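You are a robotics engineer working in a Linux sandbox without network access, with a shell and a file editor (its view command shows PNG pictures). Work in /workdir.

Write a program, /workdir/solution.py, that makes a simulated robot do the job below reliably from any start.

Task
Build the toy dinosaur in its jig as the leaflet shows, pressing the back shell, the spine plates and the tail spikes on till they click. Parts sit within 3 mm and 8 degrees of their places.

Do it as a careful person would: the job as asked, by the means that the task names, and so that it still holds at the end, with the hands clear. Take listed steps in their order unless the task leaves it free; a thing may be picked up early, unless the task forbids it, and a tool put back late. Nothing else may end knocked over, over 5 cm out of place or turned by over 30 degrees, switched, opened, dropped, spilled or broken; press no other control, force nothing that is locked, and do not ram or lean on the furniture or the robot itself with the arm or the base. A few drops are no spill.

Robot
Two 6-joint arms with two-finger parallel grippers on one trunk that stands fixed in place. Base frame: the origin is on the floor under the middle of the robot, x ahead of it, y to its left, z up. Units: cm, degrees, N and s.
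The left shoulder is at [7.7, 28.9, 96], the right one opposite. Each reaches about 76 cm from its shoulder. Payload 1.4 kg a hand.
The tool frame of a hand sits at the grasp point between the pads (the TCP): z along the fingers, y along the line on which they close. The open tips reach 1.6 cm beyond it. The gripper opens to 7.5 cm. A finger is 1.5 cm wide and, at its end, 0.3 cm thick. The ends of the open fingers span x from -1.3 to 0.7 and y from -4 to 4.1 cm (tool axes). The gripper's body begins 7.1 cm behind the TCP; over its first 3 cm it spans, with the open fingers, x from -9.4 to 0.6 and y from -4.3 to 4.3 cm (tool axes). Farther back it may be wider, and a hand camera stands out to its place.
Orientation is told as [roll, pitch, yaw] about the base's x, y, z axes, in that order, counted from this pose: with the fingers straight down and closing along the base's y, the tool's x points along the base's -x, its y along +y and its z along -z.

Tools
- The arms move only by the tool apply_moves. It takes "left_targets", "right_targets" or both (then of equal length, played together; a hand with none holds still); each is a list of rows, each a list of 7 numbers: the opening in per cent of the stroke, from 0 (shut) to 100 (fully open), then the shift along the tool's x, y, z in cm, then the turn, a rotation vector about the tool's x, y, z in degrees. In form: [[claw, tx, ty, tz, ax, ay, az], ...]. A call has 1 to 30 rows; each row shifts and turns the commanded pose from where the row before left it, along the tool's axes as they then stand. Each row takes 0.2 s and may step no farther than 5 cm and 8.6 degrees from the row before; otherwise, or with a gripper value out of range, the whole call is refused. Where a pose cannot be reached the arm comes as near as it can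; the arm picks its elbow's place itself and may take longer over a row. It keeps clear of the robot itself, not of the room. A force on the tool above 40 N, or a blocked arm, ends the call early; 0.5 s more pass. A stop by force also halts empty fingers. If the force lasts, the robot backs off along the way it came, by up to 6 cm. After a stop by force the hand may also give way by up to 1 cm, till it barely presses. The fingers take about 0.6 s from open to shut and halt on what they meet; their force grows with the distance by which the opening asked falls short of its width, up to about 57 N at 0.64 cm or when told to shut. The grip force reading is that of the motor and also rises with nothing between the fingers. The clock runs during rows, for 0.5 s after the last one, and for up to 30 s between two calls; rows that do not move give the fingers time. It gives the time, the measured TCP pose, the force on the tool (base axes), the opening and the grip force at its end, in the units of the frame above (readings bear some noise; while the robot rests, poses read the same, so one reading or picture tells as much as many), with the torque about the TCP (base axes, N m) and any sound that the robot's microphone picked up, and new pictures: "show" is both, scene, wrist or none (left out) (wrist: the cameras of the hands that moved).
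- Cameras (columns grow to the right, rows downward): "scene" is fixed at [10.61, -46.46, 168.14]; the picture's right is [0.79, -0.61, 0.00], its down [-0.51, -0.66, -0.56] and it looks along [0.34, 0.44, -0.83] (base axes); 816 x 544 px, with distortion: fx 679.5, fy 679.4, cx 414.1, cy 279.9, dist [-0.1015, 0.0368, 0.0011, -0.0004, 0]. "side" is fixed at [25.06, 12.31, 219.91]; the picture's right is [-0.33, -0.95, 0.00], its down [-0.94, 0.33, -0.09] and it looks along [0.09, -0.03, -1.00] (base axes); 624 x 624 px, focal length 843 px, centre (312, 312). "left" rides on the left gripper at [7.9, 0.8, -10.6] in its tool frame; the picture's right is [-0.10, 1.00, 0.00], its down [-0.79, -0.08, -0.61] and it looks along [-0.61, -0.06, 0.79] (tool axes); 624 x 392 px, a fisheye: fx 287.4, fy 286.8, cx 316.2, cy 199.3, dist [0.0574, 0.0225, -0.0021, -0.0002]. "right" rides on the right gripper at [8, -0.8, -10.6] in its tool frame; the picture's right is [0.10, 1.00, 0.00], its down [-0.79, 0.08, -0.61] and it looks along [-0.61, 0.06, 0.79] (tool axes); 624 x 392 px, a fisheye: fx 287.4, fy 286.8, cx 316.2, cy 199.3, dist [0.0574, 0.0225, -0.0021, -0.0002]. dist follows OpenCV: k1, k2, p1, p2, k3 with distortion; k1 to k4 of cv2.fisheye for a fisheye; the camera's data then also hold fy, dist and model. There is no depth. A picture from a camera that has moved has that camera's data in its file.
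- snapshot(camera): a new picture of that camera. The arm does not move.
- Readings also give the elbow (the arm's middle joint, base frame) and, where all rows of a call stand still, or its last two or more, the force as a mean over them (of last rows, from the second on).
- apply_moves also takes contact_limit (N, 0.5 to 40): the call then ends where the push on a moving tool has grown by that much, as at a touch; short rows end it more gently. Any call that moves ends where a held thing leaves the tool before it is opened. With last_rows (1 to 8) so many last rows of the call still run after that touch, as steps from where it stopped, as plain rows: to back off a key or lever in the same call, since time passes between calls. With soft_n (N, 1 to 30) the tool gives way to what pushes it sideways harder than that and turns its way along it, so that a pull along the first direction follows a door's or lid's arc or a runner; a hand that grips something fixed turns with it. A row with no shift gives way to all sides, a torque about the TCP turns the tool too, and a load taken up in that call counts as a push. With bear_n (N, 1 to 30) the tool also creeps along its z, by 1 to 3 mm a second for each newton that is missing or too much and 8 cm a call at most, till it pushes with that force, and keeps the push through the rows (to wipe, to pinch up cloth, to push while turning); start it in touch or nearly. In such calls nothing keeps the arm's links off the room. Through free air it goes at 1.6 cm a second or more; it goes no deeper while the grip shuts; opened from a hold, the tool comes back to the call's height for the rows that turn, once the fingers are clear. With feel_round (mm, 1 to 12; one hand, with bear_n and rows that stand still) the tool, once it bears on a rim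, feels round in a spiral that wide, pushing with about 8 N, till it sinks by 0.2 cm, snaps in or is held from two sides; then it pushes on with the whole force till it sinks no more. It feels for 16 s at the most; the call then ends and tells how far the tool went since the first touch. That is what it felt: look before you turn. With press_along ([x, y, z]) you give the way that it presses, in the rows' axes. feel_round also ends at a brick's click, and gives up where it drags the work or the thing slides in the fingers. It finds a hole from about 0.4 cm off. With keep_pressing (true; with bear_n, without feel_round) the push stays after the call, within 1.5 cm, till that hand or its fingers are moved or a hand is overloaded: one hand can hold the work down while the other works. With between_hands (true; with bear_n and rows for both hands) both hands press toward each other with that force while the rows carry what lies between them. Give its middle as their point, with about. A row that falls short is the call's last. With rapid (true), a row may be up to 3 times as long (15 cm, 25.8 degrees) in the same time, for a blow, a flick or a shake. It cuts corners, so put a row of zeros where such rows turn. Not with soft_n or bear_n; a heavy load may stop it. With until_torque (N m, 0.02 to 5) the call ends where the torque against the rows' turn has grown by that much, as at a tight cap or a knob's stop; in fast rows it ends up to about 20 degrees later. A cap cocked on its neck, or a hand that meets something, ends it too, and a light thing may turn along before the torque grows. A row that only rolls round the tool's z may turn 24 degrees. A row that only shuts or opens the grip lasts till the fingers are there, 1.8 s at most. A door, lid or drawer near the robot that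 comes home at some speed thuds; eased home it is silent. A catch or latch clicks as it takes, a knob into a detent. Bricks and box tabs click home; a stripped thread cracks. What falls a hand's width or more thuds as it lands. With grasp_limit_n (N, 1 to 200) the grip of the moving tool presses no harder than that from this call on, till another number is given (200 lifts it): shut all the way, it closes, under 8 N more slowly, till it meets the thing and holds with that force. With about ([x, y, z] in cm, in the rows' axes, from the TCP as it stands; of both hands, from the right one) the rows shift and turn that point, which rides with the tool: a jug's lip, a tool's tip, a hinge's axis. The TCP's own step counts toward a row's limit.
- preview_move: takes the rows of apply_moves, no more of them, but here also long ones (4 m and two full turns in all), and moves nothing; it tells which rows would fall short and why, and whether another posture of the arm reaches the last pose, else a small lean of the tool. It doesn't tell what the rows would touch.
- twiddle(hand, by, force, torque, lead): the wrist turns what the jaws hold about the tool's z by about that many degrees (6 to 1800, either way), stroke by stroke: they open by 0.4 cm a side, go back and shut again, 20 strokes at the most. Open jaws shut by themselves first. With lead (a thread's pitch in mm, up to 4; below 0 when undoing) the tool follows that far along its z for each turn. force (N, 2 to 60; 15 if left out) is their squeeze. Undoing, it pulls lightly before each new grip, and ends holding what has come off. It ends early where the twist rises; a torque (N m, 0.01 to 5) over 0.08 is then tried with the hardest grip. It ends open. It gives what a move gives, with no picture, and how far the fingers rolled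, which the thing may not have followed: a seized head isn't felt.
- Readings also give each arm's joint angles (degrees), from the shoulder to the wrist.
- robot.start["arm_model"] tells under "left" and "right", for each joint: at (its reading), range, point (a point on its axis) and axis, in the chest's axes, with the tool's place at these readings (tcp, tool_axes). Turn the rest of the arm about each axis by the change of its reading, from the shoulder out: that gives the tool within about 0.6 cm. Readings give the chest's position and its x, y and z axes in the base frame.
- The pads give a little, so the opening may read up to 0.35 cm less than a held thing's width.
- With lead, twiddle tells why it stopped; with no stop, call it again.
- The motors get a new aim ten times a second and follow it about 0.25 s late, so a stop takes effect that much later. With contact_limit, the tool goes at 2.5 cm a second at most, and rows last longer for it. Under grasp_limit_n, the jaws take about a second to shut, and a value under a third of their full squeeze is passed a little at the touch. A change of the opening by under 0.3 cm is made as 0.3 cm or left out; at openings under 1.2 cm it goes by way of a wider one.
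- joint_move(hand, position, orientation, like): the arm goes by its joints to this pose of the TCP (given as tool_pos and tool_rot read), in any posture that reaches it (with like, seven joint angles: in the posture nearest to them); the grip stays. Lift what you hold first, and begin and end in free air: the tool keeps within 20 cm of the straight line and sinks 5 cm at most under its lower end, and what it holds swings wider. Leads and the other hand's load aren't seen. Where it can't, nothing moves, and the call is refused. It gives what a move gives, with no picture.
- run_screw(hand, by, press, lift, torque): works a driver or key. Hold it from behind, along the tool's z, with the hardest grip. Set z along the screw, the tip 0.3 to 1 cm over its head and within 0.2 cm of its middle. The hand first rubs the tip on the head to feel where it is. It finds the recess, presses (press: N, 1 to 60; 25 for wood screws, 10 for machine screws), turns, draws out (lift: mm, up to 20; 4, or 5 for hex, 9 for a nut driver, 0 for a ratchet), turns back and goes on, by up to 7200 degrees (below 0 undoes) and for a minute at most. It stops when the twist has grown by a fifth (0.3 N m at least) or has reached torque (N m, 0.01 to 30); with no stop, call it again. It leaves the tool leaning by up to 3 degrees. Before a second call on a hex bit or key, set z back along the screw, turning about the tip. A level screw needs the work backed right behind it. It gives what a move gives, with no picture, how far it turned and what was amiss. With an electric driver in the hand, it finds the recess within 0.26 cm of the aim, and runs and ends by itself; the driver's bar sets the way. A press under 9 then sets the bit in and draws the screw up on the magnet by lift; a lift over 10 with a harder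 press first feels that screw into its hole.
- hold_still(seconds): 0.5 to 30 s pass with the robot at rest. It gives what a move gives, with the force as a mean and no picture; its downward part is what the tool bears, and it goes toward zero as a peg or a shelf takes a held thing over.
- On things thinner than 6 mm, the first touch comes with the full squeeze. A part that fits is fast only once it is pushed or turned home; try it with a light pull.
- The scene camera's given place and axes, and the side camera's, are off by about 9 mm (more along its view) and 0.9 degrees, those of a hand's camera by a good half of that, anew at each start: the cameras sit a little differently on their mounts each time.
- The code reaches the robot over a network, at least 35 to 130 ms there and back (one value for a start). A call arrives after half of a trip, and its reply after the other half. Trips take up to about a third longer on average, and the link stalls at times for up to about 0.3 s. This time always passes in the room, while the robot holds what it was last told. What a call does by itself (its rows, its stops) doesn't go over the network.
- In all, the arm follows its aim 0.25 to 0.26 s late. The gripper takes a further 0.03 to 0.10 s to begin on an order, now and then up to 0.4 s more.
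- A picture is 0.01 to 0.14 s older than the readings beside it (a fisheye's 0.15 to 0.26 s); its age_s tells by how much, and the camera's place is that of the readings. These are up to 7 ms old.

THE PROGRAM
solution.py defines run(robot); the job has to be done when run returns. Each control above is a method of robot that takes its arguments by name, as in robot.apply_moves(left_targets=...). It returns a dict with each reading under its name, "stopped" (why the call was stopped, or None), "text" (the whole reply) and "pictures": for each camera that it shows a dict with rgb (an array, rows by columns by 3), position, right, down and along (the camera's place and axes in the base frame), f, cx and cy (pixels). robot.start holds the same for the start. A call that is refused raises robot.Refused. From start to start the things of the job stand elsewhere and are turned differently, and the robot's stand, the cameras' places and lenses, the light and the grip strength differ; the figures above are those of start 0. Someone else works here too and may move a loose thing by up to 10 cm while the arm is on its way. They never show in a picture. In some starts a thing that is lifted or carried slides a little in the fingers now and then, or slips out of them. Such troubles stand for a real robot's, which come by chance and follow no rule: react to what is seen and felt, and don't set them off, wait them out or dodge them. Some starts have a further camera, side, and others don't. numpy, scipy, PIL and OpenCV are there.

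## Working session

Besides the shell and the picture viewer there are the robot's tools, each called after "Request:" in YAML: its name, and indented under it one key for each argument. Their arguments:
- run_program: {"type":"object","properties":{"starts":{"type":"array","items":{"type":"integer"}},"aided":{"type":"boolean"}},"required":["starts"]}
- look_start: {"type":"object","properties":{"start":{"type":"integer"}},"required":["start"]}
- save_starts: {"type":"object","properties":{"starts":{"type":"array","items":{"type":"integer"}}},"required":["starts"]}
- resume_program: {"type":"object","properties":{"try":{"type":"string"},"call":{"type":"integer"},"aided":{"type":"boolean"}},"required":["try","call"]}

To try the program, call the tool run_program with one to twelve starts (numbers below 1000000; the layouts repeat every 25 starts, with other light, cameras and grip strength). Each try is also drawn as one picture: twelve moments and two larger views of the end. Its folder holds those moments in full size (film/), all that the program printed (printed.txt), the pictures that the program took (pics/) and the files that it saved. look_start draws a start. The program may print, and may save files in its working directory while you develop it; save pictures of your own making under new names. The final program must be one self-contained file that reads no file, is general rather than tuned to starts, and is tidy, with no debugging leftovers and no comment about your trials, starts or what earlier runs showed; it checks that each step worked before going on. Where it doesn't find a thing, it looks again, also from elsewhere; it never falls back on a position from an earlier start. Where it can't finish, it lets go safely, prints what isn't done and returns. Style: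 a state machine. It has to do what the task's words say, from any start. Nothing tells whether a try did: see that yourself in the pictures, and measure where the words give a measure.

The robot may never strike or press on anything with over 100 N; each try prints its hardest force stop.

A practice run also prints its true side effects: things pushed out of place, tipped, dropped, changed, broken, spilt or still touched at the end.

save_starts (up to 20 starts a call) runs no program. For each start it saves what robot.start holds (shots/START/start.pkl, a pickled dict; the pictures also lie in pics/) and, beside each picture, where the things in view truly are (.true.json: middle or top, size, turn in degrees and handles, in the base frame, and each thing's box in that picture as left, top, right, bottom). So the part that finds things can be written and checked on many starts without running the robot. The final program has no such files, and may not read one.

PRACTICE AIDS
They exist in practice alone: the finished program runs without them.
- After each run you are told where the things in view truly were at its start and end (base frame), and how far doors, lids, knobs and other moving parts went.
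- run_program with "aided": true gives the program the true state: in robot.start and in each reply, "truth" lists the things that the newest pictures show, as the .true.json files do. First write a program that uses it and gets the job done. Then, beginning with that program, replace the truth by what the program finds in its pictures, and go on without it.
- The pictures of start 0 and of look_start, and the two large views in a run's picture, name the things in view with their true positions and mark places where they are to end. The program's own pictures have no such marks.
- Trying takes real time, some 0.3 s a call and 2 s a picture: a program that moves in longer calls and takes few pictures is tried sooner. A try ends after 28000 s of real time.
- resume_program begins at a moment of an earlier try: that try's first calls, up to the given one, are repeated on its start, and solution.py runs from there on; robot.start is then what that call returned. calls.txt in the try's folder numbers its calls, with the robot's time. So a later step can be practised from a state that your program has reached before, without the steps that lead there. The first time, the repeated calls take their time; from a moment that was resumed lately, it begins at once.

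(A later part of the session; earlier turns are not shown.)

Request:
run_program:
  starts: [25,33,37,38,45,46,47]

```text
start 25: the program ran to its end; ended at 61 s after 41 calls; force stops 0; side effects: none; picture: runs/013_start25/film.png
truly, at the start (base frame, cm): belly shell middle [30.1, 30.9, 74.1], turned 82.0 degrees; dinosaur leg middle [44.2, 46.8, 73.2], turned 5.0 degrees; dinosaur leg middle [58.8, 10.1, 75.6], turned 141.0 degrees; dinosaur leg middle [39.6, 50.3, 74.8], turned 179.0 degrees; dinosaur leg middle [36.7, 39.4, 75.6], turned -6.0 degrees; dinosaur head middle [34.6, -19.3, 74.1], turned 8.0 degrees; dinosaur tail middle [34.8, -8.2, 74.1], turned -87.0 degrees; back shell middle [47.3, 32.4, 74.9], turned -178.0 degrees; small spine plate middle [51.0, -26.0, 74.6], turned -90.0 degrees; medium spine plate middle [51.0, -36.0, 74.9], turned -90.0 degrees; large spine plate middle [56.5, -26.0, 75.2], turned -90.0 degrees; medium spine plate middle [51.0, -21.0, 74.9], turned -90.0 degrees; small spine plate middle [56.5, -21.0, 74.6], turned -90.0 degrees; medium spine plate middle [56.5, -31.0, 74.9], turned -90.0 degrees; small spine plate middle [51.0, -31.0, 74.6], turned -90.0 degrees; small spine plate middle [56.5, -36.0, 74.6], turned -90.0 degrees
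truly, at the end (base frame, cm): belly shell middle [30.1, 30.9, 74.1], turned 82.0 degrees; dinosaur leg middle [44.2, 46.8, 73.2], turned 5.0 degrees; dinosaur leg middle [58.8, 10.1, 75.6], turned 141.0 degrees; dinosaur leg middle [39.6, 50.3, 74.8], turned 179.0 degrees; dinosaur leg middle [36.7, 39.4, 75.6], turned -6.0 degrees; dinosaur head middle [34.6, -19.3, 74.1], turned 8.0 degrees; dinosaur tail middle [34.8, -8.2, 74.1], turned -87.0 degrees; back shell middle [47.3, 32.4, 74.9], turned -178.0 degrees; small spine plate middle [51.0, -26.0, 74.6], turned -90.0 degrees; medium spine plate middle [51.0, -36.0, 74.9], turned -90.0 degrees; large spine plate middle [56.5, -26.0, 75.2], turned -90.0 degrees; medium spine plate middle [51.0, -21.0, 74.9], turned -90.0 degrees; small spine plate middle [56.5, -21.0, 74.6], turned -90.0 degrees; medium spine plate middle [56.5, -31.0, 74.9], turned -90.0 degrees; small spine plate middle [51.0, -31.0, 74.6], turned -90.0 degrees; small spine plate middle [56.5, -36.0, 74.6], turned -90.0 degrees
jig [45.   5.  72.8] | 0.83 | 0.79 park True 0.81/0.1 0.84/0.1 0.80/0.1 0.76/0.1 park True 0.75/0.2 0.76/0.2 0.73/0.4 0.80/0.1 park True cpu 2

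start 33: the program ran to its end; ended at 60 s after 41 calls; force stops 0; side effects: none; picture: runs/013_start33/film.png
truly, at the start (base frame, cm): belly shell middle [44.2, 39.4, 74.1], turned 97.0 degrees; dinosaur leg middle [35.7, 31.9, 75.6], turned -112.0 degrees; dinosaur leg middle [38.0, 21.9, 75.6], turned -46.0 degrees; dinosaur leg middle [36.4, 53.0, 75.6], turned -120.0 degrees; dinosaur leg middle [44.9, 56.7, 73.1], turned -174.0 degrees; dinosaur head middle [34.6, -11.6, 74.1], turned 102.0 degrees; dinosaur tail middle [39.8, 1.8, 74.1], turned -87.0 degrees; back shell middle [69.9, 42.6, 74.2], turned -66.0 degrees; small spine plate middle [56.0, -16.0, 74.6], turned -90.0 degrees; medium spine plate middle [56.0, -26.0, 74.9], turned -90.0 degrees; large spine plate middle [61.5, -16.0, 75.2], turned -90.0 degrees; medium spine plate middle [56.0, -11.0, 74.9], turned -90.0 degrees; small spine plate middle [61.5, -11.0, 74.6], turned -90.0 degrees; medium spine plate middle [61.5, -21.0, 74.9], turned -90.0 degrees; small spine plate middle [56.0, -21.0, 74.6], turned -90.0 degrees; small spine plate middle [61.5, -26.0, 74.6], turned -90.0 degrees
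truly, at the end (base frame, cm): belly shell middle [44.2, 39.4, 74.1], turned 97.0 degrees; dinosaur leg middle [35.7, 31.9, 75.6], turned -112.0 degrees; dinosaur leg middle [38.0, 21.9, 75.6], turned -46.0 degrees; dinosaur leg middle [36.4, 53.0, 75.6], turned -120.0 degrees; dinosaur leg middle [44.9, 56.7, 73.1], turned -174.0 degrees; dinosaur head middle [34.6, -11.6, 74.1], turned 102.0 degrees; dinosaur tail middle [39.8, 1.8, 74.1], turned -87.0 degrees; back shell middle [69.9, 42.6, 74.2], turned -66.0 degrees; small spine plate middle [56.0, -16.0, 74.6], turned -90.0 degrees; medium spine plate middle [56.0, -26.0, 74.9], turned -90.0 degrees; large spine plate middle [61.5, -16.0, 75.2], turned -90.0 degrees; medium spine plate middle [56.0, -11.0, 74.9], turned -90.0 degrees; small spine plate middle [61.5, -11.0, 74.6], turned -90.0 degrees; medium spine plate middle [61.5, -21.0, 74.9], turned -90.0 degrees; small spine plate middle [56.0, -21.0, 74.6], turned -90.0 degrees; small spine plate middle [61.5, -26.0, 74.6], turned -90.0 degrees
jig [52.5 14.  72.8] | 0.82 | 0.75 park True 0.79/0.3 0.85/0.3 0.79/0.2 0.79/0.1 park True 0.72/0.2 0.71/0.2 0.70/0.1 0.70/0.1 park True cpu 2

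start 37: the program ran to its end; ended at 62 s after 41 calls; force stops 0; side effects: none; picture: runs/013_start37/film.png
truly, at the start (base frame, cm): belly shell middle [46.5, 34.5, 74.1], turned -86.0 degrees; dinosaur leg middle [33.6, 32.4, 75.6], turned 5.0 degrees; dinosaur leg middle [38.5, 41.4, 75.6], turned -104.0 degrees; dinosaur leg middle [37.9, 51.3, 73.1], turned -179.0 degrees; dinosaur leg middle [33.8, 18.7, 75.6], turned -141.0 degrees; dinosaur head middle [65.9, -24.3, 73.3], turned -16.0 degrees; dinosaur tail middle [34.8, -3.2, 74.1], turned -87.0 degrees; back shell middle [65.1, 35.4, 74.2], turned 162.0 degrees; small spine plate middle [51.0, -21.0, 74.6], turned -90.0 degrees; medium spine plate middle [51.0, -31.0, 74.9], turned -90.0 degrees; large spine plate middle [56.5, -21.0, 75.2], turned -90.0 degrees; medium spine plate middle [51.0, -16.0, 74.9], turned -90.0 degrees; small spine plate middle [56.5, -16.0, 74.6], turned -90.0 degrees; medium spine plate middle [56.5, -26.0, 74.9], turned -90.0 degrees; small spine plate middle [51.0, -26.0, 74.6], turned -90.0 degrees; small spine plate middle [56.5, -31.0, 74.6], turned -90.0 degrees
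truly, at the end (base frame, cm): belly shell middle [46.5, 34.5, 74.1], turned -86.0 degrees; dinosaur leg middle [33.6, 32.4, 75.6], turned 5.0 degrees; dinosaur leg middle [38.5, 41.4, 75.6], turned -104.0 degrees; dinosaur leg middle [37.9, 51.3, 73.1], turned -179.0 degrees; dinosaur leg middle [33.8, 18.7, 75.6], turned -141.0 degrees; dinosaur head middle [65.9, -24.3, 73.3], turned -16.0 degrees; dinosaur tail middle [34.8, -3.2, 74.1], turned -87.0 degrees; back shell middle [65.1, 35.4, 74.2], turned 162.0 degrees; small spine plate middle [51.0, -21.0, 74.6], turned -90.0 degrees; medium spine plate middle [51.0, -31.0, 74.9], turned -90.0 degrees; large spine plate middle [56.5, -21.0, 75.2], turned -90.0 degrees; medium spine plate middle [51.0, -16.0, 74.9], turned -90.0 degrees; small spine plate middle [56.5, -16.0, 74.6], turned -90.0 degrees; medium spine plate middle [56.5, -26.0, 74.9], turned -90.0 degrees; small spine plate middle [51.0, -26.0, 74.6], turned -90.0 degrees; small spine plate middle [56.5, -31.0, 74.6], turned -90.0 degrees
jig [44.   9.5 72.8] | 0.78 | 0.74 park True 0.74/0.2 0.81/0.2 0.76/0.2 0.76/0.2 park True 0.82/0.3 0.80/0.2 0.77/0.1 0.81/0.1 park True cpu 2

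start 38: the program ran to its end; ended at 56 s after 41 calls; force stops 0; side effects: none; picture: runs/013_start38/film.png
truly, at the start (base frame, cm): belly shell middle [25.0, -0.3, 74.1], turned 86.0 degrees; dinosaur leg middle [26.5, -12.9, 75.6], turned -86.0 degrees; dinosaur leg middle [45.1, 14.2, 75.6], turned -85.0 degrees; dinosaur leg middle [29.0, 26.9, 73.1], turned 157.0 degrees; dinosaur leg middle [66.1, 7.2, 74.8], turned 56.0 degrees; dinosaur head middle [27.0, -44.2, 74.1], turned 54.0 degrees; dinosaur tail middle [31.7, -31.0, 74.1], turned 82.0 degrees; back shell middle [51.0, 10.5, 74.9], turned -93.0 degrees; small spine plate middle [46.0, -46.0, 74.6], turned -90.0 degrees; medium spine plate middle [46.0, -56.0, 74.9], turned -90.0 degrees; large spine plate middle [51.5, -46.0, 75.2], turned -90.0 degrees; medium spine plate middle [46.0, -41.0, 74.9], turned -90.0 degrees; small spine plate middle [51.5, -41.0, 74.6], turned -90.0 degrees; medium spine plate middle [51.5, -51.0, 74.9], turned -90.0 degrees; small spine plate middle [46.0, -51.0, 74.6], turned -90.0 degrees; small spine plate middle [51.5, -56.0, 74.6], turned -90.0 degrees
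truly, at the end (base frame, cm): belly shell middle [25.0, -0.3, 74.1], turned 86.0 degrees; dinosaur leg middle [26.5, -12.9, 75.6], turned -86.0 degrees; dinosaur leg middle [45.1, 14.2, 75.6], turned -85.0 degrees; dinosaur leg middle [29.0, 26.9, 73.1], turned 157.0 degrees; dinosaur leg middle [66.1, 7.2, 74.8], turned 56.0 degrees; dinosaur head middle [27.0, -44.2, 74.1], turned 54.0 degrees; dinosaur tail middle [31.7, -31.0, 74.1], turned 82.0 degrees; back shell middle [51.0, 10.5, 74.9], turned -93.0 degrees; small spine plate middle [46.0, -46.0, 74.6], turned -90.0 degrees; medium spine plate middle [46.0, -56.0, 74.9], turned -90.0 degrees; large spine plate middle [51.5, -46.0, 75.2], turned -90.0 degrees; medium spine plate middle [46.0, -41.0, 74.9], turned -90.0 degrees; small spine plate middle [51.5, -41.0, 74.6], turned -90.0 degrees; medium spine plate middle [51.5, -51.0, 74.9], turned -90.0 degrees; small spine plate middle [46.0, -51.0, 74.6], turned -90.0 degrees; small spine plate middle [51.5, -56.0, 74.6], turned -90.0 degrees
jig [ 41.5 -15.5  72.8] | 0.68 | 0.73 park True 0.75/0.2 0.66/0.3 0.71/0.2 0.72/0.1 park False 0.69/0.3 0.83/0.1 0.82/0.1 0.79/0.1 park True cpu 2

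start 45: the program ran to its end; ended at 64 s after 41 calls; force stops 0; side effects: none; picture: runs/013_start45/film.png
truly, at the start (base frame, cm): belly shell middle [23.8, 49.2, 74.1], turned -146.0 degrees; dinosaur leg middle [19.6, 22.6, 75.6], turned 66.0 degrees; dinosaur leg middle [33.6, 55.3, 75.6], turned 180.0 degrees; dinosaur leg middle [27.6, 37.9, 75.6], turned -175.0 degrees; dinosaur leg middle [57.4, 43.9, 74.8], turned -174.0 degrees; dinosaur head middle [26.5, -24.0, 74.1], turned 153.0 degrees; dinosaur tail middle [24.8, 6.8, 74.1], turned -87.0 degrees; back shell middle [40.2, 44.4, 74.9], turned 41.0 degrees; small spine plate middle [41.0, -11.0, 74.6], turned -90.0 degrees; medium spine plate middle [41.0, -21.0, 74.9], turned -90.0 degrees; large spine plate middle [46.5, -11.0, 75.2], turned -90.0 degrees; medium spine plate middle [41.0, -6.0, 74.9], turned -90.0 degrees; small spine plate middle [46.5, -6.0, 74.6], turned -90.0 degrees; medium spine plate middle [46.5, -16.0, 74.9], turned -90.0 degrees; small spine plate middle [41.0, -16.0, 74.6], turned -90.0 degrees; small spine plate middle [46.5, -21.0, 74.6], turned -90.0 degrees
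truly, at the end (base frame, cm): belly shell middle [23.8, 49.2, 74.1], turned -146.0 degrees; dinosaur leg middle [19.6, 22.6, 75.6], turned 66.0 degrees; dinosaur leg middle [33.6, 55.3, 75.6], turned 180.0 degrees; dinosaur leg middle [27.6, 37.9, 75.6], turned -175.0 degrees; dinosaur leg middle [57.4, 43.9, 74.8], turned -174.0 degrees; dinosaur head middle [26.5, -24.0, 74.1], turned 153.0 degrees; dinosaur tail middle [24.8, 6.8, 74.1], turned -87.0 degrees; back shell middle [40.2, 44.4, 74.9], turned 41.0 degrees; small spine plate middle [41.0, -11.0, 74.6], turned -90.0 degrees; medium spine plate middle [41.0, -21.0, 74.9], turned -90.0 degrees; large spine plate middle [46.5, -11.0, 75.2], turned -90.0 degrees; medium spine plate middle [41.0, -6.0, 74.9], turned -90.0 degrees; small spine plate middle [46.5, -6.0, 74.6], turned -90.0 degrees; medium spine plate middle [46.5, -16.0, 74.9], turned -90.0 degrees; small spine plate middle [41.0, -16.0, 74.6], turned -90.0 degrees; small spine plate middle [46.5, -21.0, 74.6], turned -90.0 degrees
jig [36.5 20.  72.8] | 0.72 | 0.81 park False 0.71/0.2 0.80/0.3 0.87/0.2 0.81/0.1 park True 0.80/0.2 0.76/0.2 0.71/0.3 0.76/0.1 park False cpu 2

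start 46: the program ran to its end; ended at 57 s after 41 calls; force stops 0; side effects: none; picture: runs/013_start46/film.png
truly, at the start (base frame, cm): belly shell middle [51.5, 34.5, 74.1], turned -86.0 degrees; dinosaur leg middle [44.9, 28.9, 75.6], turned 43.0 degrees; dinosaur leg middle [45.0, 51.4, 73.1], turned -179.0 degrees; dinosaur leg middle [58.0, 46.2, 75.6], turned -166.0 degrees; dinosaur leg middle [34.5, 24.9, 75.6], turned -161.0 degrees; dinosaur head middle [52.6, -39.6, 73.8], turned -89.0 degrees; dinosaur tail middle [62.2, -6.2, 74.1], turned -98.0 degrees; back shell middle [64.7, 35.1, 74.9], turned 73.0 degrees; small spine plate middle [56.0, -21.0, 74.6], turned -90.0 degrees; medium spine plate middle [56.0, -31.0, 74.9], turned -90.0 degrees; large spine plate middle [61.5, -21.0, 75.2], turned -90.0 degrees; medium spine plate middle [56.0, -16.0, 74.9], turned -90.0 degrees; small spine plate middle [61.5, -16.0, 74.6], turned -90.0 degrees; medium spine plate middle [61.5, -26.0, 74.9], turned -90.0 degrees; small spine plate middle [56.0, -26.0, 74.6], turned -90.0 degrees; small spine plate middle [61.5, -31.0, 74.6], turned -90.0 degrees
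truly, at the end (base frame, cm): belly shell middle [51.5, 34.5, 74.1], turned -86.0 degrees; dinosaur leg middle [44.9, 28.9, 75.6], turned 43.0 degrees; dinosaur leg middle [45.0, 51.4, 73.1], turned -179.0 degrees; dinosaur leg middle [58.0, 46.2, 75.6], turned -166.0 degrees; dinosaur leg middle [34.5, 24.9, 75.6], turned -161.0 degrees; dinosaur head middle [52.6, -39.6, 73.8], turned -89.0 degrees; dinosaur tail middle [62.2, -6.2, 74.1], turned -98.0 degrees; back shell middle [64.7, 35.1, 74.9], turned 73.0 degrees; small spine plate middle [56.0, -21.0, 74.6], turned -90.0 degrees; medium spine plate middle [56.0, -31.0, 74.9], turned -90.0 degrees; large spine plate middle [61.5, -21.0, 75.2], turned -90.0 degrees; medium spine plate middle [56.0, -16.0, 74.9], turned -90.0 degrees; small spine plate middle [61.5, -16.0, 74.6], turned -90.0 degrees; medium spine plate middle [61.5, -26.0, 74.9], turned -90.0 degrees; small spine plate middle [56.0, -26.0, 74.6], turned -90.0 degrees; small spine plate middle [61.5, -31.0, 74.6], turned -90.0 degrees
jig [49.5  8.5 72.8] | 0.70 | 0.73 park True 0.69/0.3 0.79/0.2 0.58/0.2 0.68/0.1 park True 0.78/0.5 0.75/0.1 0.71/0.1 0.68/0.0 park True cpu 2

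start 47: the program ran to its end; ended at 60 s after 41 calls; force stops 0; side effects: none; picture: runs/013_start47/film.png
truly, at the start (base frame, cm): belly shell middle [43.1, 54.8, 74.1], turned 56.0 degrees; dinosaur leg middle [70.4, 47.2, 74.8], turned -66.0 degrees; dinosaur leg middle [37.1, 44.5, 75.6], turned -29.0 degrees; dinosaur leg middle [32.1, 27.5, 75.6], turned -137.0 degrees; dinosaur leg middle [29.2, 21.7, 75.6], turned -161.0 degrees; dinosaur head middle [40.4, -28.2, 73.7], turned -41.0 degrees; dinosaur tail middle [32.7, 8.0, 74.1], turned 85.0 degrees; back shell middle [57.0, 43.4, 74.9], turned -93.0 degrees; small spine plate middle [51.0, -11.0, 74.6], turned -90.0 degrees; medium spine plate middle [51.0, -21.0, 74.9], turned -90.0 degrees; large spine plate middle [56.5, -11.0, 75.2], turned -90.0 degrees; medium spine plate middle [51.0, -6.0, 74.9], turned -90.0 degrees; small spine plate middle [56.5, -6.0, 74.6], turned -90.0 degrees; medium spine plate middle [56.5, -16.0, 74.9], turned -90.0 degrees; small spine plate middle [51.0, -16.0, 74.6], turned -90.0 degrees; small spine plate middle [56.5, -21.0, 74.6], turned -90.0 degrees
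truly, at the end (base frame, cm): belly shell middle [43.1, 54.8, 74.1], turned 56.0 degrees; dinosaur leg middle [70.4, 47.2, 74.8], turned -66.0 degrees; dinosaur leg middle [37.1, 44.5, 75.6], turned -29.0 degrees; dinosaur leg middle [32.1, 27.5, 75.6], turned -137.0 degrees; dinosaur leg middle [29.2, 21.7, 75.6], turned -161.0 degrees; dinosaur head middle [40.4, -28.2, 73.7], turned -41.0 degrees; dinosaur tail middle [32.7, 8.0, 74.1], turned 85.0 degrees; back shell middle [57.0, 43.4, 74.9], turned -93.0 degrees; small spine plate middle [51.0, -11.0, 74.6], turned -90.0 degrees; medium spine plate middle [51.0, -21.0, 74.9], turned -90.0 degrees; large spine plate middle [56.5, -11.0, 75.2], turned -90.0 degrees; medium spine plate middle [51.0, -6.0, 74.9], turned -90.0 degrees; small spine plate middle [56.5, -6.0, 74.6], turned -90.0 degrees; medium spine plate middle [56.5, -16.0, 74.9], turned -90.0 degrees; small spine plate middle [51.0, -16.0, 74.6], turned -90.0 degrees; small spine plate middle [56.5, -21.0, 74.6], turned -90.0 degrees
jig [44.5 21.  72.8] | 0.80 | 0.76 park True X0.77/0.0 0.79/0.3 0.56/0.1 0.70/0.2 park True 0.73/0.3 0.77/0.4 0.70/0.2 0.66/0.1 park False cpu 2
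```

```bash
cd /workdir && ls -la . src ex dev && wc -l src/*.py
```

```text
.:
total 144
drwxr-xr-x 10 agent agent  4096 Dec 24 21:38 .
drwxr-xr-x 22 root  root   4096 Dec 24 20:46 ..
-rw-r--r--  1 agent agent  1423 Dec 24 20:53 base0.py
-rw-r--r--  1 agent agent   171 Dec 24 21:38 build.sh
-rw-r--r--  1 agent agent   755 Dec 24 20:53 cam.py
drwxr-xr-x  2 agent agent  4096 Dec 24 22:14 dev
drwxr-xr-x  2 agent agent  4096 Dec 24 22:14 ex
-rw-r--r--  1 agent agent  2053 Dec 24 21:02 ex_common.py
-rw-r--r--  1 agent agent  1964 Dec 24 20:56 kin0.py
-rw-r--r--  1 agent agent   826 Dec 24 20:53 lay.py
-rw-r--r--  1 agent agent   155 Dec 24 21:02 mkex.sh
-rw-r--r--  1 agent agent   433 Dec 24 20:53 mont.py
drwxr-xr-x  2 agent agent  4096 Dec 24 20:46 pics
drwxr-xr-x 21 agent agent  4096 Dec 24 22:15 runs
drwxr-xr-x 27 agent agent  4096 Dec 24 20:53 shots
-rw-r--r--  1 agent agent 56364 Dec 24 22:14 solution.py
drwxr-xr-x  2 agent agent  4096 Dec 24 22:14 src
drwxr-xr-x  3 agent agent  4096 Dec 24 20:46 start0
-rw-r--r--  1 agent agent  1531 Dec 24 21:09 und.py
drwxr-xr-x  2 agent agent  4096 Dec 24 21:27 v
-rw-r--r--  1 agent agent   414 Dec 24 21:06 vw.py

dev:
total 105028
drwxr-xr-x  2 agent agent     4096 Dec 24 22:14 .
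drwxr-xr-x 10 agent agent     4096 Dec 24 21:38 ..
-rw-r--r--  1 agent agent     1009 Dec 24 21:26 P_back.pkl
-rw-r--r--  1 agent agent      813 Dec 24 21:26 P_belly.pkl
-rw-r--r--  1 agent agent     1118 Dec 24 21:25 P_head.pkl
-rw-r--r--  1 agent agent      816 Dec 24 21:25 P_leg.pkl
-rw-r--r--  1 agent agent      284 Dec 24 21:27 P_spike.pkl
-rw-r--r--  1 agent agent     1200 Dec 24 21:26 P_tail.pkl
-rw-r--r--  1 agent agent      668 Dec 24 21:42 an1.py
-rw-r--r--  1 agent agent     1040 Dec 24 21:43 an2.py
-rw-r--r--  1 agent agent      831 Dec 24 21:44 an3.py
-rw-r--r--  1 agent agent     1392 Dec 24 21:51 an4.py
-rw-r--r--  1 agent agent      739 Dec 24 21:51 an5.py
-rw-r--r--  1 agent agent     5252 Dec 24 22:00 ba.py
-rw-r--r--  1 agent agent    81657 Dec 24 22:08 beam.pkl
-rw-r--r--  1 agent agent      849 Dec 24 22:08 beam.py
-rw-r--r--  1 agent agent     1484 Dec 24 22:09 beam2.py
-rw-r--r--  1 agent agent      885 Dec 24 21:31 c_plot.py
-rw-r--r--  1 agent agent      854 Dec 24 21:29 c_samples.py
-rw-r--r--  1 agent agent     1338 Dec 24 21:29 c_samples2.py
-rw-r--r--  1 agent agent   308534 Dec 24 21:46 cal1.pkl
-rw-r--r--  1 agent agent      723 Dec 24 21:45 cal1.py
-rw-r--r--  1 agent agent     2091 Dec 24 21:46 cal2.py
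-rw-r--r--  1 agent agent     1073 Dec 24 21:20 finger1.pkl
-rw-r--r--  1 agent agent      464 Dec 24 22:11 leaf.py
-rw-r--r--  1 agent agent      434 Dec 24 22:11 leaf2.py
-rw-r--r--  1 agent agent      437 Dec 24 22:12 leaf3.py
-rw-r--r--  1 agent agent 54105530 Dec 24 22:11 leafviews.pkl
-rw-r--r--  1 agent agent     1443 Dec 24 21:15 lib.py
-rw-r--r--  1 agent agent     3754 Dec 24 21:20 m_finger.py
-rw-r--r--  1 agent agent     6339 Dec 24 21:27 m_parts.py
-rw-r--r--  1 agent agent     2560 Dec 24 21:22 m_static.py
-rw-r--r--  1 agent agent      951 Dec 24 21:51 plot.py
-rw-r--r--  1 agent agent     1279 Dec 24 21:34 reach1.py
-rw-r--r--  1 agent agent 31468968 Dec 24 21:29 samples.pkl
-rw-r--r--  1 agent agent 21405518 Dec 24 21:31 samples2.pkl
-rw-r--r--  1 agent agent     4827 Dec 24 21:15 static1.pkl
-rw-r--r--  1 agent agent    14485 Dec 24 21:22 static2.pkl
-rw-r--r--  1 agent agent      182 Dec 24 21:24 statics.py
-rw-r--r--  1 agent agent      330 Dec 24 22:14 t_jig.py
-rw-r--r--  1 agent agent     2335 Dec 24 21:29 truth.py

ex:
total 40
drwxr-xr-x  2 agent agent 4096 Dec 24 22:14 .
drwxr-xr-x 10 agent agent 4096 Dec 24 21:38 ..
-rw-r--r--  1 agent agent 1129 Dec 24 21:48 a0.py
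-rw-r--r--  1 agent agent 2625 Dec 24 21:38 e1.py
-rw-r--r--  1 agent agent  491 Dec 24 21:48 e2.py
-rw-r--r--  1 agent agent 1812 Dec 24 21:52 e3.py
-rw-r--r--  1 agent agent 2736 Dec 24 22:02 e4.py
-rw-r--r--  1 agent agent  984 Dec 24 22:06 e5.py
-rw-r--r--  1 agent agent 1657 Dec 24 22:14 e6.py
-rw-r--r--  1 agent agent 2689 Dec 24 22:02 t0.py

src:
total 76
drwxr-xr-x  2 agent agent  4096 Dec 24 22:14 .
drwxr-xr-x 10 agent agent  4096 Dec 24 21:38 ..
-rw-r--r--  1 agent agent  7671 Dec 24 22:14 a_geometry.py
-rw-r--r--  1 agent agent  1705 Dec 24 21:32 b0_paints.py
-rw-r--r--  1 agent agent  8979 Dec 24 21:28 b1_models.py
-rw-r--r--  1 agent agent 12164 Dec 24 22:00 c_fitting.py
-rw-r--r--  1 agent agent  4700 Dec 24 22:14 d_kinematics.py
-rw-r--r--  1 agent agent 10285 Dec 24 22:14 e_arm.py
-rw-r--r--  1 agent agent  6275 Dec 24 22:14 f_routes.py
-rw-r--r--  1 agent agent  2928 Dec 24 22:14 g_scene.py
  189 src/a_geometry.py
   40 src/b0_paints.py
  175 src/b1_models.py
  235 src/c_fitting.py
   88 src/d_kinematics.py
  215 src/e_arm.py
  117 src/f_routes.py
   65 src/g_scene.py
 1124 total
```

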